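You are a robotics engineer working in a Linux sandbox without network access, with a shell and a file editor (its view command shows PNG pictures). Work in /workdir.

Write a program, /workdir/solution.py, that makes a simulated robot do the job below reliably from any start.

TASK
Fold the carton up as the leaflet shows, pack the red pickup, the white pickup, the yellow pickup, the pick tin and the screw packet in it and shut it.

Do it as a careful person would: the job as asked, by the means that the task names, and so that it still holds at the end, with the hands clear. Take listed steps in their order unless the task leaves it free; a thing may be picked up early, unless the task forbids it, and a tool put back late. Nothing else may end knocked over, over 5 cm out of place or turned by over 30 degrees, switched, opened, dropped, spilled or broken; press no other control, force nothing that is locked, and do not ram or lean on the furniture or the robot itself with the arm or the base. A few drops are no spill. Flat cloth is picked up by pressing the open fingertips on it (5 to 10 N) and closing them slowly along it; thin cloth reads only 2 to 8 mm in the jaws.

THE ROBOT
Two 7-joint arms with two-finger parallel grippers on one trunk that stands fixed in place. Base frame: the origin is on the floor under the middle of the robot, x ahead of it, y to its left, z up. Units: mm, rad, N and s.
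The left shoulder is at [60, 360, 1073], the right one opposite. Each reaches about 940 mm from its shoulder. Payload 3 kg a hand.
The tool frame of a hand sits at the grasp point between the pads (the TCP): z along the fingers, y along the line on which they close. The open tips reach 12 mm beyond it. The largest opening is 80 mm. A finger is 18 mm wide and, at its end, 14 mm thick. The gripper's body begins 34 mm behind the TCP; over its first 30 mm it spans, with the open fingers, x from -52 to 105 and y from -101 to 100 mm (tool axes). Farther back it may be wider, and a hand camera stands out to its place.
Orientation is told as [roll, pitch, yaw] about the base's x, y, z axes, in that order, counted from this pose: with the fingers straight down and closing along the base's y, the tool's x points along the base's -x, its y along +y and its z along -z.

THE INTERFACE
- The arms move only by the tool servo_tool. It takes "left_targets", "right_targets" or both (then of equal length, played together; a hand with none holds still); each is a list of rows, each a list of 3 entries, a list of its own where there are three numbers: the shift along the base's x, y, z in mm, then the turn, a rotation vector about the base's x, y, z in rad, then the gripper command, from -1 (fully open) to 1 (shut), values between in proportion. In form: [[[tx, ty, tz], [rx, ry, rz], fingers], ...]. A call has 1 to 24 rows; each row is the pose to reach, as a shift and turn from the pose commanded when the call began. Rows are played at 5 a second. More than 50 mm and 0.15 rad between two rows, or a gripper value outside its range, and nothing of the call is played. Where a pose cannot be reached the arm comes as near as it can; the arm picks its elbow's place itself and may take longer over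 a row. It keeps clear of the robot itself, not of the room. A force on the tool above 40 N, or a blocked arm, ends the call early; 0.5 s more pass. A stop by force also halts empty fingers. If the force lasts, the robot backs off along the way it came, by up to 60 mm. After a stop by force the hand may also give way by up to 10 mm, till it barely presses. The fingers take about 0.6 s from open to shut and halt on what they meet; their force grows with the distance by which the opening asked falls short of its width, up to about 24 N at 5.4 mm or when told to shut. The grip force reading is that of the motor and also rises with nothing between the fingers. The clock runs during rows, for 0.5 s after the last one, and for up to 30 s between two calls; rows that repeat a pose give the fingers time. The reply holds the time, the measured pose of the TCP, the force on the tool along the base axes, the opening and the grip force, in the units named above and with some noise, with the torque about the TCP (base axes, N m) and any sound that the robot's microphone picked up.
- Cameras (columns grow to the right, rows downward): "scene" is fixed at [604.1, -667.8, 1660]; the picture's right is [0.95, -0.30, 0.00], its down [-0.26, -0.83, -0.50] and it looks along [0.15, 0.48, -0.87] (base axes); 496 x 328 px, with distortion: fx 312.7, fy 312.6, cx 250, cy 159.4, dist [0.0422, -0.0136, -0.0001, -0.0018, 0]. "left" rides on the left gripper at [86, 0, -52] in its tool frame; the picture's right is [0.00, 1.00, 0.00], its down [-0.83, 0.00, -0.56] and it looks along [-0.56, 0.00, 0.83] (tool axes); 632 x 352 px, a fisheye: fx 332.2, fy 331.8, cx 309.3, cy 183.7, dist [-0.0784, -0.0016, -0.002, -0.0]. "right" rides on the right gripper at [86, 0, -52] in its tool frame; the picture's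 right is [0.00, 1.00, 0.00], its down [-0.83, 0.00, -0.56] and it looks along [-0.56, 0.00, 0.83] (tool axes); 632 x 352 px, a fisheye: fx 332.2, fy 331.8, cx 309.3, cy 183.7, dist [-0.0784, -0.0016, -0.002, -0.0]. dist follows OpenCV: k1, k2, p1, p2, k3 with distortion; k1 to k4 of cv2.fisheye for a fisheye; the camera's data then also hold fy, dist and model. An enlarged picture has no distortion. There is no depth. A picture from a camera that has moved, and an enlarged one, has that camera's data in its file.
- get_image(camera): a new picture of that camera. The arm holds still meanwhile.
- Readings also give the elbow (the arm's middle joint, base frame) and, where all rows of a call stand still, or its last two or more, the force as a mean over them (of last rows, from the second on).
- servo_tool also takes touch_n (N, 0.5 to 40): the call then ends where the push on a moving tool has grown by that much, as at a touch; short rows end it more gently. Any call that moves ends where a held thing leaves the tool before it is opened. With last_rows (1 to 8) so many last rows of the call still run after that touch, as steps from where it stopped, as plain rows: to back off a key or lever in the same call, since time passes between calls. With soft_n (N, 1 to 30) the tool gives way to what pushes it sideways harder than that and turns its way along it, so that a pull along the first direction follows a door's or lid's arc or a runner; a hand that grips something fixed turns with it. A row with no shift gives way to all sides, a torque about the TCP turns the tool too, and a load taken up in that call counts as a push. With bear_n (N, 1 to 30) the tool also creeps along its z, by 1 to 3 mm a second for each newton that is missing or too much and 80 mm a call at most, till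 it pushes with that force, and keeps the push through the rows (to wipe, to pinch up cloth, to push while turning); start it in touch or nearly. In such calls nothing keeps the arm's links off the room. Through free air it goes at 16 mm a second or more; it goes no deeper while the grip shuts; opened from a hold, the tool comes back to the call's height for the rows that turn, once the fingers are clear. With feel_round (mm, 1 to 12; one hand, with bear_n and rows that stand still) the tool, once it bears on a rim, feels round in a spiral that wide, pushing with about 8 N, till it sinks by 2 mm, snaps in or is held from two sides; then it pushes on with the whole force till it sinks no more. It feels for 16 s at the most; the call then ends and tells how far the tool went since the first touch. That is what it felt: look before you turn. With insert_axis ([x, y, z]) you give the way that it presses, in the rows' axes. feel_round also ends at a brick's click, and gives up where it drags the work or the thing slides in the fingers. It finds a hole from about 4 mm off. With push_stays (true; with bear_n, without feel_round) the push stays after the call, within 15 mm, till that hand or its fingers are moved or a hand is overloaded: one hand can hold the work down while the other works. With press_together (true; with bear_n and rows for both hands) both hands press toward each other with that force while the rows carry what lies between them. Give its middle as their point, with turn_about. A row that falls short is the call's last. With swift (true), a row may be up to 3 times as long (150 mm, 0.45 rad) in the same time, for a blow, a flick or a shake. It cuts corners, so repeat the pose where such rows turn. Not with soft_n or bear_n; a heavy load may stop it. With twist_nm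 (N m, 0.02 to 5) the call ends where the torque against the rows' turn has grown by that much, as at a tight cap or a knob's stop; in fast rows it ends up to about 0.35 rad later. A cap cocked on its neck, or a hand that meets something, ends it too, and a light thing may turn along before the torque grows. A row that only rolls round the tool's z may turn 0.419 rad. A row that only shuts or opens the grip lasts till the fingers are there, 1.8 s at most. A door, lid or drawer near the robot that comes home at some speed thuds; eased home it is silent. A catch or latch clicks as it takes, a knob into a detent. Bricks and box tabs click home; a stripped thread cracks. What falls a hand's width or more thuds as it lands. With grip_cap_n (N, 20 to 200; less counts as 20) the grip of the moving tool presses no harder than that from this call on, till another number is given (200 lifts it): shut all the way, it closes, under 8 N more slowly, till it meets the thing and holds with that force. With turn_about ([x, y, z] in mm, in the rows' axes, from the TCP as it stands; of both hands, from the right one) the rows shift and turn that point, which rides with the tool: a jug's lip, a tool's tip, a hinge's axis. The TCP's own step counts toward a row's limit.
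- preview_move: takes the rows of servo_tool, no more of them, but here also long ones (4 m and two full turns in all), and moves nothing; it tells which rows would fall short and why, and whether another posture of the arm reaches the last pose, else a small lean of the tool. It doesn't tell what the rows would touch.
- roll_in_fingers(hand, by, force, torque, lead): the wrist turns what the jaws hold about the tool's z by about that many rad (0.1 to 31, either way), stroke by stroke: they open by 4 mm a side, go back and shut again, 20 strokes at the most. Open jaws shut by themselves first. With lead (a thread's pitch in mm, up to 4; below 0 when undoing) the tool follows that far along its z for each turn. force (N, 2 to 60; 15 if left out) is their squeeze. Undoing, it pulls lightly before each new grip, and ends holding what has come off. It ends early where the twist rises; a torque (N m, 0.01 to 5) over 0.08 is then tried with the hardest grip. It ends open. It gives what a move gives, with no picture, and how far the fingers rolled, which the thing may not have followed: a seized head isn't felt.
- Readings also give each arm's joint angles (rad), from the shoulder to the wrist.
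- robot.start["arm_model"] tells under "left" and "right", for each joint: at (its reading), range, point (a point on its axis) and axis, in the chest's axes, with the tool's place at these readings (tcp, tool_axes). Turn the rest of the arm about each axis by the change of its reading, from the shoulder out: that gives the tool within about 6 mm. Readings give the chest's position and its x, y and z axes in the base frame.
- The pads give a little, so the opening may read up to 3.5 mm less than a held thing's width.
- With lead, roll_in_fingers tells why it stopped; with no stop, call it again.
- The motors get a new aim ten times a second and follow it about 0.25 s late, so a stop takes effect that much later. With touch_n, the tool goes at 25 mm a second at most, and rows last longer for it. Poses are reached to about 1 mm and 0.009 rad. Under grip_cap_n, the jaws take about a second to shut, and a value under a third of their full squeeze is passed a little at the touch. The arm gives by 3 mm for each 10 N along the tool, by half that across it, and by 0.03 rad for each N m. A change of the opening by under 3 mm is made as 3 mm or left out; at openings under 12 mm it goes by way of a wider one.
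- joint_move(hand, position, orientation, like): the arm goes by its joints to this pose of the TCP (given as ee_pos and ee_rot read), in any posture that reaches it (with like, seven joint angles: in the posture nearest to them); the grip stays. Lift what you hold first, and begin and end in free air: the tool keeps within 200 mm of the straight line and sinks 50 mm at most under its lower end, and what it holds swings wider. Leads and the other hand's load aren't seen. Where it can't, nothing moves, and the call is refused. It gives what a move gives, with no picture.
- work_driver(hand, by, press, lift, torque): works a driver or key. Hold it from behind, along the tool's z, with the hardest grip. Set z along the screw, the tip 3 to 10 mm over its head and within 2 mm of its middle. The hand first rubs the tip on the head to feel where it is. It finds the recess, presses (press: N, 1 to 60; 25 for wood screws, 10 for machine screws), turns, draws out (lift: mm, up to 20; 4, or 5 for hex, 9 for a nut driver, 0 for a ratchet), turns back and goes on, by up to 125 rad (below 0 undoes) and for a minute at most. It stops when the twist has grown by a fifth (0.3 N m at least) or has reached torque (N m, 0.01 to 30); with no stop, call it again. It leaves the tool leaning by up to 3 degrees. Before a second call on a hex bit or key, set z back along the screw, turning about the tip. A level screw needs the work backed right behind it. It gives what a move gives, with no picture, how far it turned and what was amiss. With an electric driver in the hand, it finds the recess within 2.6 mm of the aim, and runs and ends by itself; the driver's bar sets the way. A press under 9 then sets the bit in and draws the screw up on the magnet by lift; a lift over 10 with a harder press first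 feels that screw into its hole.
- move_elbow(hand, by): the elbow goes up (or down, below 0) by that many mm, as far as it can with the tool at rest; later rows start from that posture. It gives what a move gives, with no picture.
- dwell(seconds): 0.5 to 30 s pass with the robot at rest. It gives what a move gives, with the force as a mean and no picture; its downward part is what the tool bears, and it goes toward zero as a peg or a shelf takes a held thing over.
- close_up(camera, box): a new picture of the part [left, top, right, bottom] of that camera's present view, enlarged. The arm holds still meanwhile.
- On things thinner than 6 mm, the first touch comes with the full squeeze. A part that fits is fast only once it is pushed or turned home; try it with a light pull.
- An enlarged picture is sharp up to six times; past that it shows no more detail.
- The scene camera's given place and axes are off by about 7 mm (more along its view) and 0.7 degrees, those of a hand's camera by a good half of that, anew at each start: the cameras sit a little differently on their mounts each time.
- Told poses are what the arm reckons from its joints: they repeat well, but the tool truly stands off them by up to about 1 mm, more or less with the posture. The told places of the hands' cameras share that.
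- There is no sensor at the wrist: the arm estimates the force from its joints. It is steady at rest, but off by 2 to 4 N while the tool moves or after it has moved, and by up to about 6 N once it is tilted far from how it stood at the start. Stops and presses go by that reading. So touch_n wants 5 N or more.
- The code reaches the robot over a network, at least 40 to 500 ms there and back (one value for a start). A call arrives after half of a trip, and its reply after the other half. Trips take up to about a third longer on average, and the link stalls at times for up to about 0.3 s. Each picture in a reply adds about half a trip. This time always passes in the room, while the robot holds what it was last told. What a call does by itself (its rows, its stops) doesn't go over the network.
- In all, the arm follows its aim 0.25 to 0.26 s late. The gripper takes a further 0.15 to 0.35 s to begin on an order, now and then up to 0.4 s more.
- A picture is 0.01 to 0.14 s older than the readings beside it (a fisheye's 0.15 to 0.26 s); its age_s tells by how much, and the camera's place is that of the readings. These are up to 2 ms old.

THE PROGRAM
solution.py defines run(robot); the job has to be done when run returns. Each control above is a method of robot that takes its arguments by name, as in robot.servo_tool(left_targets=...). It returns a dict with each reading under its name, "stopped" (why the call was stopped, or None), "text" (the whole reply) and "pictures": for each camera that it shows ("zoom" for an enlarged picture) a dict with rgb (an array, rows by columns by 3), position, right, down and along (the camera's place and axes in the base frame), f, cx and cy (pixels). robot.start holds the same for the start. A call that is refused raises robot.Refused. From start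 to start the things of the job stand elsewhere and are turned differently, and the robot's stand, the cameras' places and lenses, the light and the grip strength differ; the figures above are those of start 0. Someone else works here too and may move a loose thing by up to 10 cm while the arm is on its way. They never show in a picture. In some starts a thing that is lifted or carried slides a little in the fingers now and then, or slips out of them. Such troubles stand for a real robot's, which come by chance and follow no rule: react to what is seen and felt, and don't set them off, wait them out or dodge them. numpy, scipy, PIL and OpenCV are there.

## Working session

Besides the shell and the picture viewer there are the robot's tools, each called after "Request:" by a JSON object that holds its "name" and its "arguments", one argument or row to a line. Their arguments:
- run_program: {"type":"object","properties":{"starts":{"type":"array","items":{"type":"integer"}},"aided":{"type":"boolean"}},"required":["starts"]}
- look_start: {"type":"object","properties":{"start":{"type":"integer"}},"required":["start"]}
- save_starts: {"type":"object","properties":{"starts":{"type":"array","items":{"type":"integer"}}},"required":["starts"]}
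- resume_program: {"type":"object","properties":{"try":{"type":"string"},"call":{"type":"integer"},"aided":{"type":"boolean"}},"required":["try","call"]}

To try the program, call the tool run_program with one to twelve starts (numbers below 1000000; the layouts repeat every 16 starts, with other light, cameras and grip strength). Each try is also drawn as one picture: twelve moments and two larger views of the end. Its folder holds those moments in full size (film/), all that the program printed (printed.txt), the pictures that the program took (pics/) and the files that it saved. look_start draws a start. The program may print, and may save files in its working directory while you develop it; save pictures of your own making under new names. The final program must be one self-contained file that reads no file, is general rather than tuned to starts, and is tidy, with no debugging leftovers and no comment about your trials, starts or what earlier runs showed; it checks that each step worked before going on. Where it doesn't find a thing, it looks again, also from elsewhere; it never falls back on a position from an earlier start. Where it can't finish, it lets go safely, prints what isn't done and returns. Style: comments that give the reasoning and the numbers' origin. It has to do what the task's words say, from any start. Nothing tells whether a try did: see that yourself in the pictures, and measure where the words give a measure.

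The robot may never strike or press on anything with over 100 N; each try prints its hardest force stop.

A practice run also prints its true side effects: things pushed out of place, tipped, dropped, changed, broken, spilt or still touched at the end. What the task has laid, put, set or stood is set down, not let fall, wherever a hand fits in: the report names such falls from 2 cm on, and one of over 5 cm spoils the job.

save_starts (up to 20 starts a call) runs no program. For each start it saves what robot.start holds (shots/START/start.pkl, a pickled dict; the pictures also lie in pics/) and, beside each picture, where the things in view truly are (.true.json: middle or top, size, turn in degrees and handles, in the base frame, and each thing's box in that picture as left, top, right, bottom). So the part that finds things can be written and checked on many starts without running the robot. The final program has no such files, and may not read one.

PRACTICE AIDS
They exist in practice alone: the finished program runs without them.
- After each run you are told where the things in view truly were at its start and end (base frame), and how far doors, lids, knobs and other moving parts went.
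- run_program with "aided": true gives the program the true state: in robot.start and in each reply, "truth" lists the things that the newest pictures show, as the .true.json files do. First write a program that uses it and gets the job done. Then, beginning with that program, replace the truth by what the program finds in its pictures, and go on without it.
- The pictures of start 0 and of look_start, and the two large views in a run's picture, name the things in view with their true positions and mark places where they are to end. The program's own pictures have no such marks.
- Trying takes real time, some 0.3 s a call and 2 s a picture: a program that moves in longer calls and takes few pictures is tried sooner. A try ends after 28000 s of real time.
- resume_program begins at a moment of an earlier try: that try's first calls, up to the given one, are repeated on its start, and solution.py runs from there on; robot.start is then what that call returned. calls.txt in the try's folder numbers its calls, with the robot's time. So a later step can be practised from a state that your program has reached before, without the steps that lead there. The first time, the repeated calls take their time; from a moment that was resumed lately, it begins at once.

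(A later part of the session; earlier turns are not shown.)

```bash
cd /workdir; cat src/c_vision.py
```

```text
# ---------------------------------------------------------------- seeing

# How far a hand's camera may sit off its told place and axes: as stated, with more along its view.
MOUNT = {'right': 4, 'down': 4, 'along': 10, 'pitch': 0.5, 'pan': 0.5, 'roll': 0.5}
CARD_REDNESS = 0.14     # (R-G)/(R+G) of card less that of the green mat, in light and shade alike


def tints(rgb):
    """Red against green and blue against green; as ratios they don't change in shadows."""
    red, green, blue = np.moveaxis(rgb, -1, 0)
    return np.stack([(red - green) / (red + green + 4), (blue - green) / (blue + green + 4)], -1)


def mat_tint(rgb):
    """The commonest greenish tint of a picture of the table: the mat, with this camera's colour cast."""
    smooth = cv2.blur(rgb.astype(np.float32), (7, 7))
    tint = tints(smooth)[smooth.sum(2) > 90]
    tint = tint[(tint[:, 0] < 0) & (tint[:, 1] < 0.04)]
    if len(tint) < 2000:
        raise Trouble('the green mat is not in view')
    counts, bounds = np.histogram(tint[:, 0], 40, (-0.2, 0))
    return np.median(tint[abs(tint[:, 0] - bounds[counts.argmax()]) < 0.015], 0)


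def sample(image, pixels):
    """The image's values at these pixels (any shape by 2), interpolated; 0 outside."""
    pixels = np.clip(pixels, -9, 9999).astype(np.float32)
    grid = pixels.reshape(len(pixels), -1, 2)
    values = cv2.remap(image, grid[..., 0], grid[..., 1], cv2.INTER_LINEAR)
    return values.reshape(pixels.shape[:-1] + image.shape[2:])


class View:
    """A picture of a hand's camera. `mount` is how that camera sits off its told place, in its own axes."""

    def __init__(self, picture, mount, mat):
        self.picture, self.mount = picture, mount
        self.rgb = cv2.GaussianBlur(picture['rgb'].astype(np.float32), (0, 0), 0.7)
        self.tint = (tints(self.rgb) - mat).astype(np.float32)
        self.redness = self.tint[..., 0] / CARD_REDNESS         # 0 on the mat, 1 on card
        self.light = np.log(self.rgb.sum(2) + 30)
        rows, columns = np.indices(self.light.shape)
        inside = np.hypot(columns - picture['cx'], rows - picture['cy']) < 0.9 * picture['f']  # the lens's circle
        inside[:3] = inside[-3:] = inside[:, :3] = inside[:, -3:] = False
        self.valid = inside.astype(np.float32)

    def camera(self):
        shift, twist = np.split(vec(*(self.mount[name] for name in MOUNT)), 2)
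        told = np.array([self.picture[name] for name in ('right', 'down', 'along')]).T
        return self.picture['position'] + told @ shift, told @ turn(twist)

    def project(self, points):
        """The pixels of these points, by the cv2.fisheye model."""
        eye, axes = self.camera()
        local = (points - eye) @ axes
        aside = np.maximum(np.hypot(local[..., 0], local[..., 1]), 1e-9)
        angle = np.minimum(np.arctan2(aside, local[..., 2]), 1.5)
        spread = angle * np.polyval([*self.picture['dist'][::-1], 1], angle ** 2) / aside
        focal = vec(self.picture['f'], self.picture['fy'])
        return local[..., :2] * spread[..., None] * focal + (self.picture['cx'], self.picture['cy'])

    def cardness(self, points):
        """1 where the picture shows card at these points, -1 on the mat, 0 for grey and outside the picture."""
        pixels = self.project(points)
        return np.clip(3 * sample(self.redness, pixels) - 1.5, -1, 1) * sample(self.valid, pixels)

    def shows_mat(self, points):
        """Which points show the bare mat, and which lie in the picture at all."""
        pixels = self.project(points)
        tint = sample(cv2.blur(self.tint, (3, 3)), pixels)
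        return np.linalg.norm(tint, axis=-1) < 0.045, sample(self.valid, pixels) > 0.99


def table_grid(x, y, z, step):
    """Points of a level plane; rows go with y and columns with x."""
    xs, ys = np.meshgrid(np.arange(*x, step), np.arange(*y, step))
    return np.stack([xs, ys, np.full_like(xs, z, float)], -1)


def search_carton(view, carton, yaws, reach):
    """Slide and turn the carton's outline over a top view of the table; the best place and its score (1 at most)."""
    step = 4.0
    origin = carton.place(0, 0, CARD)
    patch = table_grid((-400, 401), (-400, 401), 0, step) + origin
    covered = np.isfinite(carton.first_hit(view.camera()[0], patch.reshape(-1, 3))).reshape(patch.shape[:2])
    rim = (cv2.dilate(covered.astype(np.uint8), np.ones((13, 13))) > 0) & ~covered
    # The rim counts as much as the inside, so that the wooden floor, red like card all over, scores nothing.
    pattern = (covered / covered.sum() - rim / rim.sum()).astype(np.float32) / 2
    span = 400 + step * round(reach / step)
    top = view.cardness(table_grid((-span, span + 1), (-span, span + 1), 0, step) + origin)
    best = (-1, carton)
    for yaw in yaws:
        turned = cv2.warpAffine(pattern, cv2.getRotationMatrix2D((100, 100), -float(yaw), 1), pattern.shape)
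        _, score, _, (column, row) = cv2.minMaxLoc(cv2.matchTemplate(top, turned, cv2.TM_CCORR))
        if score > best[0]:
            best = score, carton.changed({'x': carton['x'] + column * step + 400 - span,
                                          'y': carton['y'] + row * step + 400 - span,
                                          'yaw': wrap(carton['yaw'] + yaw)})
    return best[1], best[0]


class Edges:
    """The edges that the carton should show in a view, and where the picture has them."""

    def __init__(self, view, carton):
        self.view = view
        eye = view.camera()[0]
        axes, shifts = carton.frames()
        unfolded = (EDGE_NEIGHBOUR >= 0) & ((axes[EDGE_PANEL, :, 2] * axes[EDGE_NEIGHBOUR, :, 2]).sum(1) > cos(20))
        axes, shifts = axes[EDGE_PANEL], shifts[EDGE_PANEL]
        middle = np.einsum('nij,nj->ni', axes, EDGE_POINT) + shifts
        out, face, sight = np.einsum('nij,nj->ni', axes, EDGE_OUT), axes[..., 2], unit(eye - middle)
        # Of the two long corners of a cut edge, the outline is the one that lies farther out as seen from here.
        depth = -np.sign((out * sight).sum(1) * (face * sight).sum(1)) * CARD / 2
        point = middle + face * depth[:, None]
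        along = np.cross(face, out)
        aside = unit(np.cross(along, sight))
        aside *= np.sign((aside * (out + face * depth[:, None] * 0.1)).sum(1))[:, None]
        distance = np.linalg.norm(eye - middle, axis=1)
        before, behind = np.split((carton.first_hit(eye, np.vstack([middle, point + 3 * aside])) - 1)
                                  * np.tile(distance, 2), 2)
        pixel = view.project(point)
        tangent = unit(view.project(point + along) - pixel + 1e-9)
        normal = tangent[:, ::-1] * (1, -1)
        normal *= np.sign((normal * (view.project(point + aside) - pixel)).sum(1))[:, None]
        # Keep what isn't hidden and has either the table or clearly more distant card behind it.
        keep = ((before > -5) & (behind > 8) & (sample(view.valid, pixel) > 0.99)
                & (abs((along * sight).sum(1)) < 0.95) & ~unfolded)
        self.panel, self.point = EDGE_PANEL[keep], (EDGE_POINT + UP * depth[:, None])[keep]
        self.pixel, self.normal, self.tangent = pixel[keep], normal[keep], tangent[keep]
        self.outline = np.isinf(behind[keep])

    def strengths(self, offsets):
        """How much like an edge the picture is at these offsets (pixels) along each normal, about 0 to 1."""
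        if not len(self.panel):
            return np.zeros((0, len(offsets)))
        line = self.pixel[:, None] + self.normal[:, None] * offsets[:, None]
        line = line[:, :, None] + self.tangent[:, None, None] * vec(-2, 0, 2)[:, None]
        across = 1.5 * self.normal[:, None, None]

        def drop(image):
            return (sample(image, line - across) - sample(image, line + across)).mean(2)

        # Against the mat the change of tint is sure. Against wood or other card there is only that of shade.
        reddish = np.minimum(*(sample(self.view.redness, line + side).mean(2) for side in (-across, across))) > 0.65
        shade = np.minimum(abs(drop(self.view.light)) * 1.5, 0.6) * reddish
        strength = np.maximum(drop(self.view.redness) * (self.outline[:, None] & ~reddish), shade)
        return strength * (sample(self.view.valid, line).min(2) > 0.99)

    def find(self, reach):
        """Look up to `reach` pixels to both sides for the picture's edge; near ones are preferred."""
        offsets = np.arange(-reach - 1, reach + 1.1, 0.5)
        strength = self.strengths(offsets)
        peak = np.zeros_like(strength)
        peak[:, 1:-1] = strength[:, 1:-1] * (strength[:, 1:-1] >= np.maximum(strength[:, :-2], strength[:, 2:]))
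        at = (peak * np.exp(-0.5 * (offsets / reach) ** 2)).argmax(1)
        height = peak[np.arange(len(at)), at]
        top = np.maximum(strength - 0.6 * height[:, None], 0) * (abs(offsets - offsets[at, None]) <= 2)
        self.offset = (top * offsets).sum(1) / (top.sum(1) + 1e-9)
        on_mat = sample(self.view.redness, (self.pixel + self.normal * (self.offset[:, None] + 3))[:, None])[:, 0] < 0.3
        self.weight = np.clip((height - 0.15) * 2.5, 0, 1) * np.where(on_mat, 1, 0.2)

    def misfit(self, frames):
        """How far (pixels) the edges of a carton with these panel frames lie off the found ones."""
        axes, shifts = frames
        point = np.einsum('nij,nj->ni', axes[self.panel], self.point) + shifts[self.panel]
        return ((self.view.project(point) - self.pixel) * self.normal).sum(1) - self.offset


def fit_carton(views, carton, spreads, mounts=(), reaches=(14, 8, 4, 3), ignore=()):
    """Fit the carton to its edges in the views.

    `spreads` names the values that may change, each with how far off it is likely to be. The camera mounts
    in `mounts` are fitted too, in place; the panels beyond the creases in `ignore` are left out.
    Returns the carton and the share of its outline that was found.
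    """
    carton = Carton(carton)
    free = [(carton, name, carton[name], spread) for name, spread in spreads.items()]
    free += [(mount, name, 0, spread) for mount in mounts for name, spread in MOUNT.items()]
    stiffness = np.array([spread ** -2.0 for *_, spread in free])

    def misfit():
        frames = carton.frames()
        return np.concatenate([e.misfit(frames) for e in edges])

    for reach in reaches:
        edges = [Edges(view, carton) for view in views]
        for e in edges:
            e.find(reach)
        weight = np.concatenate([e.weight * ~np.isin(e.panel, panels_beyond(ignore)) for e in edges])
        now, slopes = misfit(), []
        for owner, name, *_ in free:
            owner[name] += 0.05
            slopes.append((misfit() - now) / 0.05)
            owner[name] -= 0.05
        slopes = np.array(slopes).T
        off_prior = np.array([owner[name] - prior for owner, name, prior, _ in free])
        change = np.zeros(len(free))
        for scale in np.linspace(reach, reach / 5, 6):      # wrong matches lose their weight step by step
            trust = weight / (1 + ((now + slopes @ change) / scale) ** 2) ** 2
            change = -np.linalg.solve(slopes.T * trust @ slopes + np.diag(stiffness),
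                                      slopes.T @ (trust * now) + stiffness * off_prior)
        for (owner, name, *_), step in zip(free, change):
            owner[name] += step
    found = ((abs(misfit()) < 2) & (weight > 0.04))[np.concatenate([e.outline for e in edges])]
    return carton, found.sum() / max(len(found), 30)


def scan_crease(views, carton, crease, angles):
    """The angle, of those given, at which the edges of this crease's panels match the views best."""
    scores = []
    for angle in angles:
        score = 0
        for view in views:
            edges = Edges(view, carton.changed({crease: angle}))
            strength = np.minimum(edges.strengths(vec(-2, -1, 0, 1, 2)).max(1), 0.5)
            score += (strength - 0.12)[np.isin(edges.panel, panels_beyond([crease]))].sum()     # grain: up to 0.12
        scores.append(score)
    return float(angles[int(np.argmax(scores))])


def table_front(views, z):
    """The table's front edge: its x at y = 0 and how far it is turned.

    It is found where the mat begins; the wooden border round the mat is 24 mm wide.
    """
    grid = table_grid((420, 760), (-640, 60), z, 2.0)
    points = []
    for view in views:
        mat, seen = view.shows_mat(grid)
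        mat = cv2.morphologyEx((mat & seen).astype(np.uint8), cv2.MORPH_OPEN, np.ones((5, 3)))
        wood = view.cardness(grid) > 0.5
        for row, column in enumerate(mat.argmax(1)):
            if column > 6 and wood[row, column - 5:column - 2].all():
                points.append(grid[row, column, :2] - (1, 0))
    if len(points) < 60:
        raise Trouble("the table's front edge is not in view")
    x, y = np.array(points).T
    # Where the blank covers the border the mat seems to begin farther out, so take the line that most rows share.
    lines = [(slope, middle) for slope in np.arange(-0.3, 0.3, 0.01) for middle in np.arange(440, 720, 2.0)]
    slope, middle = max(lines, key=lambda k: np.sum(abs(x - k[1] - k[0] * y) < 3) - np.sum(x - k[1] - k[0] * y < -6))
    near = abs(x - middle - slope * y) < 4
    slope, middle = np.polyfit(y[near], x[near], 1)
    return middle - 24, -math.degrees(math.atan(slope))
```

```bash
cd /workdir; cat src/d_hands.py src/e_setup.py
```

```text
# ---------------------------------------------------------------- the hands

TIP = 12.6              # the fingers end this far beyond the TCP
FINGER = 13.6           # a finger's end is this thick ...
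HALF_FINGER = 9.0       # ... and twice this wide
OPEN = 80.0
GIVE = 0.6              # mm that the aim has to lie under a surface for each newton of push
SHOULDER = {LEFT: vec(60, 360, 0), RIGHT: vec(60, -360, 0)}
DOWN_AXES = np.diag([-1.0, 1.0, -1.0])
MID_YAW = {LEFT: -85, RIGHT: 50}        # the middle of what each wrist can turn through over the table


class Blocked(Trouble):
    """A move was ended by too much force, or could not be reached."""


def pointing(yaw, lean_x=0, lean_y=0):
    """Tool axes: fingers down, turned by yaw, with the wrist leaning toward +x and +y.

    At yaw 0 the jaws close along y and the camera is on the -x side; at 90 they close along x, camera at -y.
    """
    return turn(vec(-lean_y, lean_x, 0)) @ turn(UP * yaw) @ DOWN_AXES


def yaw_and_lean(hand, axes):
    """The inverse of pointing(), with the yaw counted within this wrist's range."""
    wrist = -axes[:, 2]
    lean = unit(wrist * (1, 1, 0) + 1e-12) * math.degrees(math.acos(min(wrist[2], 1)))
    upright = turn(vec(lean[1], -lean[0], 0)) @ axes @ DOWN_AXES
    yaw = math.degrees(math.atan2(upright[1, 0], upright[0, 0]))
    return vec(MID_YAW[hand] + wrap(yaw - MID_YAW[hand]), lean[0], lean[1])


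def leading(axes, direction, opening=0):
    """The fingertips' corner (or the middle of their edge) that leads in this direction, from the TCP."""
    corners = np.array([axes @ vec(x, y * (opening / 2 + FINGER), TIP)
                        for x in (-HALF_FINGER, HALF_FINGER) for y in (-1, 1)])
    ahead = corners @ direction
    return corners[ahead > ahead.max() - 0.3].mean(0)


def to(tcp=None, axes=None, opening=None, mm=45, deg=8, wait=0):
    """One leg of a move: its end (None: as before), how far a row may go (5 rows a second), a pause after it."""
    return tcp, axes, opening, mm, deg, wait


class Hands:
    """Moves the hands to absolute poses, and keeps the poses last commanded, from which rows are counted."""

    def __init__(self, robot):
        self.robot = robot
        self.reading = robot.start
        self.clicks = 0
        self.tcp, self.axes, self.opening = {}, {}, {}
        for hand in (LEFT, RIGHT):
            self.tcp[hand], self.axes[hand] = self.measured(hand)
            self.opening[hand] = self.width(hand)

    def measured(self, hand):
        return (vec(*self.reading[hand + '_ee_pos']),
                Rotation.from_euler('xyz', self.reading[hand + '_ee_rot']).as_matrix() @ DOWN_AXES)

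    def width(self, hand):
        return self.reading[hand + '_grip_width']

    def force(self, hand):
        return vec(*self.reading[hand + '_contact_force'])

    def lag(self, hand):
        """How far the hand is held off its aim; a finer sign of contact than the force estimate."""
        return self.measured(hand)[0] - self.tcp[hand]

    def go(self, hand, *legs, **options):
        return self.together({hand: legs}, **options)

    def rows(self, paths):
        """Cut the legs of the hands' paths, which run side by side, into rows."""
        rows = [{hand: (self.tcp[hand], self.axes[hand], self.opening[hand]) for hand in paths}]
        for legs in zip(*paths.values()):
            count, pause, spans = 1, 0, {}
            for hand, (tcp, axes, opening, mm, deg, wait) in zip(paths, legs):
                tcp0, axes0, opening0 = rows[-1][hand]
                shift = np.zeros(3) if tcp is None else tcp - tcp0
                twist = np.zeros(3) if axes is None else np.degrees(between(axes0, axes))
                spans[hand] = tcp0, shift, axes0, twist, opening0 if opening is None else opening
                count = max(count, math.ceil(max(np.linalg.norm(shift) / mm, np.linalg.norm(twist) / deg) - 1e-6))
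                pause = max(pause, round(wait * 5))
            rows += [{hand: (tcp + shift * share, turn(twist * share) @ axes, opening)
                      for hand, (tcp, shift, axes, twist, opening) in spans.items()}
                     for share in [(k + 1) / count for k in range(count)] + [1] * pause]
        return rows[1:]

    def together(self, paths, **options):
        """Play the paths. Returns True if they were ended by a touch that was asked for."""
        rows = self.rows(paths)
        while rows:
            # A row's turn is a rotation vector from the call's start, so a call must stay well under half a turn.
            part = [row for row in rows[:24]
                    if all(np.linalg.norm(between(self.axes[h], row[h][1])) < 2.6 for h in paths)]
            targets = {h + '_targets': [[list(row[h][0] - self.tcp[h]), list(between(self.axes[h], row[h][1])),
                                         float(np.clip(1 - row[h][2] / 40, -1, 1))] for row in part] for h in paths}
            try:
                self.reading = self.robot.servo_tool(**targets, **options)
            except self.robot.Refused as refusal:
                raise Blocked(f'a move was refused: {refusal}')
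            self.clicks += str(self.reading.get('heard', '')).count('click')
            stop = self.reading['stopped'] or ''
            at = re.search(r'in row (\d+)', stop)
            done = min(int(at.group(1)), len(part)) if at else len(part)
            for hand in paths:
                self.tcp[hand], self.axes[hand], self.opening[hand] = part[done - 1][hand]
            rows = rows[done:]
            if 'as was asked' in stop:      # touches are made straight down, and the aim stays on that line
                for hand in paths:
                    self.tcp[hand] = vec(*self.tcp[hand][:2], self.measured(hand)[0][2])
                return True
            if stop or 'out of reach' in self.reading['text']:
                for hand in paths:
                    self.tcp[hand], self.axes[hand] = self.measured(hand)
                if 'left the tool' not in stop:
                    raise Blocked(stop or 'a pose was out of reach')
                # Card that springs away under a finger is told in the same words as a slip, so go on from here;
                # whoever holds something checks the opening afterward.
                rows = self.rows({h: [to(*(rows or part[-1:])[0][h], mm=3, deg=3)] for h in paths}) + rows[1:]
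        return False

    def travel(self, hand, tcp, axes, opening, over):
        """Go to a pose through free air: up to the height `over`, across, and down."""
        start, end = yaw_and_lean(hand, self.axes[hand]), yaw_and_lean(hand, axes)
        first, last = (vec(p[0], p[1], max(p[2], over)) for p in (self.tcp[hand], tcp))
        parts = 1 + int(abs(end[0] - start[0]) // 90)       # so that the wrist turns the way that it can
        across = [to(first + (last - first) * k / parts, pointing(*(start + (end - start) * k / parts)), opening)
                  for k in range(1, parts + 1)]
        self.go(hand, to(first, mm=25), *across, to(tcp, axes, mm=25))

    def set_elbow(self, hand, swivel):
        """Swing the elbow till the third joint reads about this (rad), with the tool at rest in free air.

        Left to itself the elbow drifts over many moves, till a joint is at its stop or the arm is in the way.
        """
        if abs(self.reading[hand + '_joint angles'][2] - swivel) < 0.15:
            return
        side, (x, y, _) = 1 if hand == RIGHT else -1, self.tcp[hand] - SHOULDER[hand]
        heading, yaw = math.atan2(y, x), math.radians(yaw_and_lean(hand, self.axes[hand])[0])
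        # A posture with the elbow straight up, and how the arm's model has the joints change as it swings.
        like = (vec(side * heading, 0.7, 0, 1.8, 0, 0.7, side * (heading - yaw))
                + swivel * vec(-1.1, 0.3, 1, 0.2, -1.3, 0.2, 0.8))
        try:
            self.reading = self.robot.joint_move(
                hand=hand, position=list(self.tcp[hand]), like=list(like),
                orientation=list(Rotation.from_matrix(self.axes[hand] @ DOWN_AXES).as_euler('xyz')))
        except self.robot.Refused:
            return      # the posture that it has will have to do
        self.tcp[hand], self.axes[hand] = self.measured(hand)

    def relieve(self, hand):
        """The legs that take the push out of a hand gently, so that nothing springs when it leaves."""
        tcp = self.measured(hand)[0]
        return to(tcp, mm=5), to(tcp + UP * 4, mm=5)


# ---------------------------------------------------------------- the job

POSE_SPREAD = {'x': 15, 'y': 15, 'yaw': 4}
OVERHANG_AT = 62        # the blank is folded with its middle this far in from the table's front edge


class Bench:
    """What is known of the table and the carton, and the looks and small moves that all steps share."""

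    def __init__(self, robot):
        self.robot = robot
        self.hands = Hands(robot)
        self.mount = {hand: dict.fromkeys(MOUNT, 0.0) for hand in (LEFT, RIGHT)}
        self.mat = {}
        self.pressing = {}          # the hands that hold card down, and at which point
        self.loaded = set()         # the hands that carry a thing
        self.carton = None
        self.front = None           # the table's front edge, as a frame with +x across the table
        self.room = None            # in that frame, the y up to which the table is clear beyond the carton

    # -- small moves, given in the carton frame

    def axes(self, yaw, lean_x=0, lean_y=0):
        return self.carton.axes @ pointing(yaw, lean_x, lean_y)

    def height(self, above):
        return self.carton['z'] + above

    def park(self, hand):
        """Out of the other hand's way, and of its camera's."""
        side = 1 if hand == LEFT else -1
        place = vec(520, 200 if hand == LEFT else -560, 1020)
        self.hands.travel(hand, place, pointing(-90 * side), OPEN, over=self.hands.tcp[hand][2] + 60)

    def press(self, hand, point, axes, opening, force, over=110):
        """Hold the card down with the fingertips."""
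        if hand in self.pressing:
            return
        tcp = self.carton.place(*point) - leading(axes, -UP, opening)
        self.hands.travel(hand, tcp + UP * 20, axes, opening, self.height(over))
        # A pressing arm creeps away from its shoulder by a quarter of its give, so aim that much nearer.
        inward = unit((SHOULDER[hand] - tcp) * (1, 1, 0))
        self.hands.go(hand, to(tcp + UP * 5, mm=15), to(tcp + (inward / 4 - UP) * force * GIVE, mm=2))
        if self.hands.lag(hand)[2] < force * GIVE / 3:
            raise Trouble('the holding hand found nothing to press on')
        self.pressing[hand] = point

    def lift_off(self, hand, by=80):
        self.pressing.pop(hand, None)
        self.hands.go(hand, *self.hands.relieve(hand), to(self.hands.measured(hand)[0] + UP * by, mm=30))

    def let_go(self):
        """After trouble: take the pushes out, open what is pinched and draw both hands back along their fingers."""
        for hand in (RIGHT, LEFT):
            try:
                if hand in self.pressing:
                    self.lift_off(hand)
                    continue
                tcp, axes = self.hands.measured(hand)
                if self.carton and tcp[2] < self.height(200):
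                    pinches = self.hands.opening[hand] < self.hands.width(hand) - 1.5
                    self.hands.go(hand, to(tcp, opening=self.hands.width(hand) + 14 * pinches, mm=5, wait=0.6),
                                  to(tcp - axes[:, 2] * 60, mm=12), to(tcp - axes[:, 2] * 60 + UP * 30))
            except Blocked:
                continue

    def achieve(self, what, is_done, act, tries=3):
        """Act till the check passes. After a blocked move the hands are taken off and the step starts afresh."""
        reason = 'it did not stay'
        for attempt in range(tries + 1):
            try:
                if is_done():
                    return
                if attempt < tries:
                    act(attempt)
            except Trouble as trouble:
                reason = trouble
                self.let_go()
        raise Trouble(f'{what} ({reason})')

    # -- looks

    def view(self, hand):
        # A picture is up to 0.26 s older than the readings, so the arm has to have stood still before.
        self.hands.go(hand, to(wait=0.2))
        picture = self.robot.get_image(camera=hand)['pictures'][hand]
        if hand not in self.mat:
            self.mat[hand] = mat_tint(picture['rgb'])
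        return View(picture, self.mount[hand], self.mat[hand])

    def view_from(self, hand, tcp, axes, over=110):
        self.hands.travel(hand, tcp, axes, 0 if hand in self.loaded else OPEN, self.height(over))
        return self.view(hand)

    def observe(self, hand, point, angles, scans=(), loose=(), over=110):
        """Look at the carton from a pose in its own frame, and bring its place and creases up to date.

        `scans` maps the creases whose angle is in doubt to their possible range; those in `loose` are only refined.
        """
        views = []
        for shift in (vec(0, 0, 0), vec(-30, 0, 60), vec(30, 0, 110)):      # from elsewhere, if it isn't found
            views.append(self.view_from(hand, self.carton.place(*(shift + point)), self.axes(*angles), over))
            carton, share = self.interpret(views, self.carton, dict(scans), loose)
            if share < 0.6:     # someone may have moved it
                moved, _ = search_carton(views[-1], self.carton, np.arange(-45, 46, 3), 140)
                carton, share = max((carton, share), self.interpret(views, moved, dict(scans), loose),
                                    key=lambda result: result[1])
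            if share >= 0.4:
                self.carton = carton
                return views[-1]
        raise Trouble('the carton is not where it was, nor near there')

    @staticmethod
    def interpret(views, expected, scans, loose):
        """The carton's place and the creases' angles mislead each other, so each is tried first in turn."""
        results = []
        for carton in (fit_carton(views, expected, POSE_SPREAD, reaches=(16, 8, 4), ignore=scans)[0], Carton(expected)):
            for crease, (low, high) in scans.items():
                carton[crease] = scan_crease(views, carton, crease, np.arange(low, high + 1, 2.0))
            spreads = {**POSE_SPREAD, **dict.fromkeys([*scans, *loose], 5)}
            results.append(fit_carton(views, carton, spreads, reaches=(8, 4, 3)))
        return max(results, key=lambda result: result[1])

    # -- finding the blank

    def find_blank(self):
        """Look over the table ahead for the flat blank, at any turn and on any usual table height."""
        for x, y in ((720, -240), (700, 0), (680, -460)):
            self.hands.travel(RIGHT, vec(x, y, 1030), pointing(0, 20), OPEN, over=1030)
            view = self.view(RIGHT)
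            found = [search_carton(view, Carton.flat(x, y, z, 0), np.arange(-180, 180, 4), 260)
                     for z in (700, 740, 780)]
            blank, share = fit_carton([view], max(found, key=lambda result: result[1])[0],
                                      {'x': 50, 'y': 50, 'z': 30, 'yaw': 10}, reaches=(20, 14, 8, 4, 3))
            if share > 0.55:
                self.carton = blank
                return view
        raise Trouble('the blank was not found')

    def survey(self):
        """Find the blank, and use its known outline to learn how the right camera really sits."""
        self.park(LEFT)
        views = [self.find_blank()]
        middle = self.carton.place(0, -75, 0)
        for shift, angles in (((-30, -30, 160), (90, -10, -15)), ((-90, 0, 220), (180, -10, 0)),
                              ((-40, 60, 200), (90, 0, 0))):
            views.append(self.view_from(RIGHT, middle + shift, pointing(*angles)))
        spreads = {'x': 50, 'y': 50, 'yaw': 10}
        self.carton, _ = fit_carton(views, self.carton, {**spreads, 'z': 30}, [self.mount[RIGHT]], (20, 12, 6, 3))
        # Pictures can't tell a lower table from a camera set further back; a touch does.
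        tcp = self.carton.place(0, 0, CARD + TIP)
        self.hands.travel(RIGHT, tcp + UP * 25, pointing(90), 0, self.height(110))
        if not self.hands.go(RIGHT, to(tcp + UP * 12, mm=5), to(tcp - UP * 20, mm=1.2), touch_n=6):
            raise Trouble('the table was not felt')
        self.hands.go(RIGHT, to(self.hands.tcp[RIGHT] - UP * 3, mm=1.5, wait=0.4))
        self.carton['z'] = self.hands.measured(RIGHT)[0][2] - TIP - CARD + 0.3 * self.hands.lag(RIGHT)[2]
        self.report('touch', RIGHT, ())
        self.lift_off(RIGHT)
        self.carton, _ = fit_carton(views, self.carton, spreads, [self.mount[RIGHT]], (12, 6, 3, 3))
        if min(fit_carton([view], self.carton, POSE_SPREAD, reaches=(3,))[1] for view in views) < 0.45:
            raise Trouble('the pictures of the blank do not agree')
        x, yaw = table_front(views, self.carton['z'])
        self.front = Carton.flat(x, 0, self.carton['z'], yaw)
        self.room = self.clear_up_to(views)

    def on_table(self):
        """The carton's distance in from the table's front edge, its place along it and its turn against it."""
        x, y, _ = self.front.axes.T @ (self.carton.place(0, 0, 0) - self.front.place(0, 0, 0))
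        return x, y, wrap(self.carton['yaw'] - self.front['yaw'])

    def laid_at(self, x, y, yaw=0):
        """The carton as it would lie at such a place on the table."""
        x, y, _ = self.front.place(x, y, 0)
        return self.carton.changed({'x': x, 'y': y, 'yaw': self.front['yaw'] + yaw})

    def clear_up_to(self, views):
        """How far toward the left the strip of table that the carton needs shows bare mat (or the carton)."""
        step, start = 3.0, self.on_table()[1]
        grid = table_grid((32, 200), (start, start + 420), 0, step) @ self.front.axes.T + self.front.place(0, 0, 0)
        clear = np.zeros(grid.shape[:2], bool)
        for view in views:
            clear |= np.logical_and(*view.shows_mat(grid))
        covered = np.isfinite(self.carton.first_hit(views[-1].camera()[0], grid.reshape(-1, 3))).reshape(clear.shape)
        clear |= cv2.dilate(covered.astype(np.uint8), np.ones((5, 5))) > 0
        taken = cv2.morphologyEx((~clear).astype(np.uint8), cv2.MORPH_OPEN, np.ones((4, 4))).any(1)
        return start + step * (taken.argmax() if taken.any() else len(taken))

    # -- bringing the blank to the table's edge

    def shove(self, contacts, goal):
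        """Push the blank to the goal with the two open fingers on these two points of its edge."""
        a, b = vec(*contacts[0], 0), vec(*contacts[1], 0)
        way = np.cross(UP, unit(b - a))
        opening = np.linalg.norm(b - a) - FINGER
        yaw = wrap(math.degrees(math.atan2(way[1], way[0])) - 45, 180) + 45
        # Leaning the way of the push makes the fingertips' lowest edge lead, which the 3 mm card needs.
        axes = pointing(yaw, *(way[:2] * (18 if way[0] < -0.5 else 6)))

        def pose(carton, back=0):
            turned = carton.axes @ axes
            tip = turned @ vec(HALF_FINGER * np.sign(axes[:, 0] @ way), 0, TIP)
            return carton.place(*((a + b) / 2 - way * back)) - tip, turned

        tcp, turned = pose(self.carton, back=9)
        self.hands.travel(RIGHT, tcp + UP * 25, turned, opening, self.height(90))
        self.hands.go(RIGHT, to(tcp + UP * 5, mm=15), to(tcp, mm=2), to(pose(self.carton)[0], mm=4),
                      to(*pose(goal), mm=8, deg=1.7), to(pose(goal, back=6)[0] + UP * 3, mm=6),
                      to(pose(goal, back=6)[0] + UP * 60))
        self.carton = goal

    def next_shove(self):
        """Which edge to push and where to, or None if the blank lies right."""
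        x, y, yaw = self.on_table()
        far_side = (135.5, -22), (133.5, -112)
        # The front end must clear what lies beyond it; farther right than -295 the left hand can't reach the base.
        y_most = min(self.room - 205, -160)
        y_least = min(-295, y_most - 16)
        if abs(yaw) > 7 and x > OVERHANG_AT + 15:
            # Pushed about 150 mm off its middle, the blank turns about a point as far off on the other side.
            contacts, pivot = (((122.8, -190), (122.8, -268)), 70) if yaw > 0 else (((135.5, 30), (133.5, 116)), -225)
            if np.linalg.norm((self.carton.place(*contacts[0], 0) - SHOULDER[RIGHT])[:2]) > 800:
                return far_side[::-1], self.laid_at(x - 45 * cos(yaw), y - 45 * sin(yaw), yaw * 0.85)
            left = yaw - np.clip(yaw, -22, 22)
            return (sorted(contacts, key=lambda p: p[1]),
                    self.laid_at(x - pivot * (sin(yaw) - sin(left)), y + pivot * (cos(yaw) - cos(left)), left))
        if y > y_most:
            return ((45, 192.8), (-45, 192.8)), self.laid_at(x, max(y_most - 12, (y_most + y_least) / 2))
        if y < y_least:
            return ((-45, -339), (45, -339)), self.laid_at(x, min(y_least + 25, (y_most + y_least) / 2))
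        if x < OVERHANG_AT - 5 or (abs(yaw) > 2.5 and x < OVERHANG_AT + 3):
            return ((-135.5, -22), (-133.5, -112)), self.laid_at(OVERHANG_AT + 8 + 3 * abs(yaw), y)
        if x > OVERHANG_AT + 3:
            return far_side[::-1], self.laid_at(OVERHANG_AT, y)
        return None

    def lay_blank(self):
        """Lay the blank square to the table, its near edges over the front edge, where a finger gets under them."""
        def lies_right():
            self.observe(RIGHT, (10, -50, 230), (0, 15, 0))
            return self.next_shove() is None

        self.achieve('laying the blank at the edge', lies_right, lambda _: self.shove(*self.next_shove()), tries=10)

    def calibrate_left(self):
        """The blank's place is known by now, so its outline tells how the left camera sits."""
        self.park(RIGHT)
        views = [self.view_from(LEFT, self.carton.place(*point), self.axes(*angles))
                 for point, angles in (((20, 90, 210), (0, 10, 10)), ((10, 110, 190), (-90, 0, 0)),
                                       ((-20, 110, 210), (-170, -10, 10)))]
        self.carton, share = fit_carton(views, self.carton, {'x': 0.2, 'y': 0.2, 'yaw': 0.05}, [self.mount[LEFT]],
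                                        (24, 20, 12, 6, 3, 3))
        if share < 0.5:
            raise Trouble("the left camera's pictures of the blank do not agree")
```

```bash
cd /workdir; cat src/f_tray.py
```

```text
LATCHED = {'front': 89.5, 'top': 88, 'inner': 92,
           **{(name, s): 90 for name in ('side', 'front ear') for s in (NEAR, FAR)}}


class TrayFolder(Bench):
    """Steps 2 to 6 of the leaflet.

    A crease that is held for some seconds springs back to about 0.66 of its angle less 12 degrees,
    so each panel is bent well past where it is to stand.
    """

    LOOKS = {RIGHT: ((0, -100, 150), (90, 0, -15)), LEFT: ((0, 150, 150), (-90, 0, 5))}

    # Ways to hold the blank down: hand, point, tool angles, opening. Two fingers far apart keep it from turning.
    ON_INNER_WALL = LEFT, (0, 163, CARD), (-90, 0, 13), OPEN
    ON_LID = RIGHT, (0, -158, CARD), (90, 0, -12), OPEN
    ON_BASE = RIGHT, (25, -50, CARD), (90, -10, -9), 0      # leaning, its body fits inside one side and over the other

    def look_held(self, hold, scans):
        """Have the blank held down in this way, and look at it with the hand that is free to work."""
        holder, point, angles, opening = hold
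        hand = LEFT if holder == RIGHT else RIGHT
        if self.pressing.get(holder) != point:
            for busy in list(self.pressing):
                self.lift_off(busy, 100)
            self.hands.travel(hand, self.carton.place(*self.LOOKS[hand][0]), self.axes(*self.LOOKS[hand][1]), OPEN,
                              self.height(110))
            self.hands.travel(holder, self.carton.place(*point) + UP * 130, self.axes(*angles), opening,
                              self.height(110))
            # With its elbow out, the right wrist leaves room for the left hand beside it.
            self.hands.set_elbow(RIGHT, 0.7 if hold == self.ON_BASE else 0.1)
            self.press(holder, point, self.axes(*angles), opening, 25)
        sides = [('side', s) for s in (NEAR, FAR) if self.carton['side', s] > 10]
        self.observe(hand, *self.LOOKS[hand], scans, [side for side in sides if side not in scans])

    def stands(self, hold, crease, least):
        self.look_held(hold, {crease: (-14, 104)})
        return self.carton[crease] >= least

    # -- step 2: the sides

    def at_side(self, s, y, axes, angle, overlap, push):
        """The TCP that has the fingers against a side's edge at this angle, reaching `overlap` past that edge."""
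        out = s * self.carton.axes[:, 0]
        lean = math.degrees(math.asin(axes[:, 2] @ out))
        tip = (self.carton.place(s * HALF, y, CARD / 2) + 49 * swing(out, UP, angle)
               + CARD / 2 * swing(out, UP, angle - 90) - overlap * swing(out, UP, max(angle, 90 + lean))
               + push * swing(out, UP, max(180, angle + 90)))
        return tip - leading(axes, -out - UP / 2), axes

    def start_far_side(self, attempt):
        """No finger gets under card that lies flat, but pushed against its edge, friction takes it up."""
        axes, push = self.axes(180, 0, -15), (9, 7, 10, 9)[attempt]
        start, _ = self.at_side(FAR, 62, axes, 0, 0, -6)
        self.hands.travel(RIGHT, start + UP * 25, axes, 0, self.height(80))
        rise = [to(*self.at_side(FAR, 62, axes, a, max(0, a - 25) * 0.12, push * min(1, 1.3 - a / 90)), mm=2.5)
                for a in np.linspace(0, 62, 10)[1:]]
        clear = rise[-1][0] + self.carton.axes[:, 0] * 30 + UP * 5
        self.hands.go(RIGHT, to(start + UP * 6, mm=15), to(start - UP * 0.9, mm=1.5),
                      to(*self.at_side(FAR, 62, axes, 0, 0.7, push), mm=2, wait=0.4), *rise,
                      to(clear, mm=6), to(clear + UP * 50))

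    def fold_side(self, s):
        """Bend a side as far as its ears allow (140 degrees), which leaves it standing at about 80."""
        def pose(angle, push):
            if s == FAR:
                return self.at_side(s, 45, self.axes(90, 0, -18), angle, 9, push)
            # The near side hangs over the table's edge, and a finger that leans out wedges under it.
            flat = np.interp(angle, (10, 45), (1, 0))
            return self.at_side(s, 0, self.axes(-90, -16 * flat, 10), angle, 9 + 4 * flat, push + 3 * flat)

        hand, now = RIGHT if s == FAR else LEFT, self.carton['side', s]
        self.hands.travel(hand, *pose(now, -13), 0, self.height(100))
        back = [to(*pose(a, 0), mm=10) for a in np.linspace(156, 76, 6)]
        self.hands.go(hand, *[to(*pose(a, 2), mm=4, deg=3) for a in np.linspace(now, 156, 16)], to(wait=3), *back,
                      to(back[-1][0] + UP * 50 + self.carton.axes[:, 0] * s * 5))
        self.carton['side', s] = 80

    def fold_sides(self):
        def started():
            self.press(LEFT, (-35, 70, CARD), self.axes(-90, -8, 18), 0, 24)
            self.observe(RIGHT, (110, 0, 130), (180, 0, -15), {('side', FAR): (0, 60)})
            return self.carton['side', FAR] > 10

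        self.achieve('lifting the far side', started, self.start_far_side, tries=4)
        for s, hold in ((FAR, self.ON_INNER_WALL), (NEAR, self.ON_LID)):
            self.achieve('folding a side up', lambda: self.stands(hold, ('side', s), 78), lambda _: self.fold_side(s))

    # -- step 3: the ears

    def fold_ear(self, hand, axes, ear, height):
        """Sweep an ear round its upright crease with the side of the shut fingers."""
        s, end = ear[1], 1 if ear[0] == 'front ear' else -1
        crease = self.carton.place(s * 91, FRONT_EAR if end > 0 else BACK_EAR, 0)
        straight, inward = end * self.carton.axes[:, 1], -s * self.carton.axes[:, 0]
        corners = np.array([axes @ vec(x, y, z) for x in (-HALF_FINGER, HALF_FINGER)
                            for y in (-FINGER, FINGER) for z in (-5, TIP)])

        def tcp(angle, gap=0):
            way = swing(straight, inward, angle + 90)
            share = np.exp(corners @ way / 1.5)         # the corner that touches, changing over smoothly
            touching = share @ corners / share.sum()
            touching += way * ((corners @ way).max() - touching @ way)
            # Past square the finger slides up and toward the crease, or the ear's corner jams on the base.
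            point = (crease + swing(straight, inward, angle) * np.interp(angle, (40, 90, 140), (45, 33, 38))
                     - way * (gap + CARD / 2) - touching)
            tip = self.height(np.interp(angle, (40, 100, 108, 135), (height - 8, height + 4, height + 4, height - 12)))
            return vec(*point[:2], tip - leading(axes, -UP)[2])

        now = self.carton[ear] - 6
        self.hands.travel(hand, tcp(now, 14), axes, 0, self.height(100))
        most = 140 if end > 0 else 134      # a back ear is pinched square later; more here would bend the side out
        self.hands.go(hand, *[to(tcp(a), mm=7) for a in np.linspace(now, most, 19)], to(wait=3),
                      *[to(tcp(a), mm=10) for a in np.linspace(most, 56, 7)], to(tcp(56) + UP * 55))
        self.carton[ear] = 76

    def fold_ears(self):
        # At the far front ear the hand is turned so that its body passes the right hand, and leans to reach.
        for hand, s, end, angles, height in ((LEFT, FAR, 1, (135, -12, 13), 29), (LEFT, NEAR, 1, (-90, 0, 10), 25),
                                             (RIGHT, NEAR, -1, (90,), 25), (RIGHT, FAR, -1, (90,), 25)):
            ear = ('front ear' if end > 0 else 'back ear', s)
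            hold = self.ON_LID if hand == LEFT else self.ON_INNER_WALL
            self.achieve('folding an ear in', lambda: self.stands(hold, ear, 62),
                         lambda _: self.fold_ear(hand, self.axes(*angles), ear, height))

    def stand_sides(self):
        """A crease stays anywhere in a band of some 12 degrees; the ears' sweeps leave the sides at its low end."""
        self.look_held(self.ON_INNER_WALL, {('side', s): (56, 100) for s in (NEAR, FAR)})
        for s, y, axes in ((NEAR, -30, self.axes(90, 4, -6)), (FAR, 0, self.axes(90, 0, -18))):
            clear = self.at_side(s, y, axes, self.carton['side', s], 12, -10)
            self.hands.travel(RIGHT, *clear, 0, self.height(100))
            self.hands.go(RIGHT, to(*self.at_side(s, y, axes, 90, 12, 2), mm=3, wait=1), to(*clear, mm=5))
            self.carton['side', s] = 82

    # -- steps 4 to 6: the front wall, its top and the inner wall

    def start_front(self, _):
        """Hook the leaning fingers under the corner that hangs over the table's edge and raise the three panels."""
        axes = self.axes(-90, -40, 0)
        x, _, yaw = self.on_table()
        tip_x = min(-69, (170 * sin(yaw) - x) / cos(yaw) - 6)       # 6 mm short of the table
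        if tip_x < -78:
            raise Trouble('the front wall no longer hangs over the edge')
        rise = (tip_x + 82) / math.tan(math.radians(40))            # from the tip up to where the card's edge rests

        def tcp(angle, radius, x=tip_x, below=0):
            return (self.carton.place(x, HALF + radius * cos(angle), radius * sin(angle) - rise - below)
                    - axes @ vec(-HALF_FINGER, FINGER, TIP))

        self.hands.travel(LEFT, tcp(0, 84, -112, 9), axes, 0, self.height(100))
        self.hands.go(LEFT, to(tcp(0, 84, below=9), mm=8), to(tcp(0, 84), mm=3),
                      *[to(tcp(a, 84 - a / 12), mm=5) for a in np.linspace(0, 68, 9)[1:]], to(wait=2),
                      *[to(tcp(a, 84), mm=10) for a in (55, 40, 25, 14)], to(tcp(14, 84, -112), mm=10),
                      to(tcp(14, 84, -112) + UP * 70))
        self.carton.update(front=26, top=8, inner=3)

    def roll_front(self, _):
        """One finger raises the wall and lays its top over; then the other comes round outside and they pinch."""
        def finger(y, z, axes, opening=40, x=-35, corner=(0, FINGER / 2)):
            tcp = self.carton.place(x, y, z) - axes @ vec(corner[0], -opening / 2 - corner[1], TIP)
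            return tcp, axes, opening

        def under_end(*angles):
            a, b, c = np.cumsum(angles)
            return (vec(0, HALF + 9, 0.5) + WALL * swing(EY, UP, a) + 6 * swing(EY, UP, b) + 49 * swing(EY, UP, c)
                    + CARD / 2 * swing(EY, UP, c - 90) - 10 * swing(EY, UP, max(c, 90)))[1:]

        axes = self.axes(-90, -11, 10)
        now = [self.carton[name] for name in ('front', 'top', 'inner')]
        stages = [now] + [k for k in ((35, 22, 8), (49, 30, 10), (60, 30, 10), (70, 30, 8), (80, 28, 8), (87, 28, 8))
                          if sum(k) > sum(now) + 5]
        y, z = under_end(*now)
        self.hands.travel(LEFT, *finger(y + 10, z, axes), self.height(130))
        self.hands.go(LEFT, *[to(*finger(*under_end(*k), axes), mm=5) for k in stages])
        self.report('curl')
        # Pressed close to its creases, the wall's top bears on the ears and so draws the sides upright.
        for y, z in ((67, 77), (66, 66), (66, 57), (66, 49)):
            self.hands.go(LEFT, to(*finger(y, z, axes), mm=4))
            self.report(z)
        pivot = dict(x=-42, corner=(HALF_FINGER, FINGER))
        self.hands.go(LEFT, to(*finger(60, 50, axes, **pivot), mm=4), to(*finger(43, 52, axes, **pivot), mm=4))
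        self.lift_off(RIGHT, 20)
        self.hands.go(RIGHT, to(self.carton.place(20, -120, 150)))
        self.hands.go(LEFT, *[to(*finger(43, 52, self.axes(-90 * t, -8 - 3 * t, 10 * t * t), **pivot), mm=8, deg=6)
                              for t in np.linspace(1, 0, 10)])
        self.report('pivot')
        axes = self.axes(0, -5, 0)
        for y, z, opening in ((49, 43, 40), (49, 35, 40), (51, 28, 33), (55, 22, 28), (55, 14, 28)):
            self.hands.go(LEFT, to(*finger(y, z, axes, opening, x=-33), mm=3))
            self.report(z)
        tcp, _, _ = finger(72, 11, axes, 9, x=-33)
        self.hands.go(LEFT, to(tcp, opening=0, mm=3, wait=0.8))
        self.report('shut')
        for rock in (-7, 5, -7):        # rocking walks the tabs over the base; three layers of card are 9 mm
            if self.hands.width(LEFT) < 11:
                break
            self.hands.go(LEFT, to(axes=turn(self.carton.axes[:, 0] * rock) @ axes, deg=1.7), to(axes=axes, deg=1.7))
            self.report(f'rock {rock}')
        # The palm presses the wall's top down, so that the tabs drop into their slots.
        self.hands.go(LEFT, to(tcp - UP * 10, mm=2))
        self.report('press')
        self.hands.go(LEFT, to(opening=13, wait=0.4), to(tcp - UP * 18, mm=2))
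        self.report('press more')
        self.hands.go(LEFT, to(tcp, mm=4), to(opening=40, wait=0.4), to(tcp + UP * 70, mm=25))
        self.carton.update(LATCHED)

    def fold_front(self):
        chain = dict.fromkeys(('front', 'top', 'inner'), (0, 100))

        def started():
            self.look_held(self.ON_BASE, chain)
            return self.carton['front'] > 12

        def latched():
            if self.carton['inner'] > 80:       # if the tabs had missed, the three panels would have sprung open
                self.observe(LEFT, *self.LOOKS[LEFT], chain)
            return sum(self.carton[name] for name in chain) > 240

        self.achieve('lifting the front wall', started, self.start_front)
        self.achieve('rolling the front wall over', latched, self.roll_front, tries=1)
        self.carton.update(LATCHED)
```

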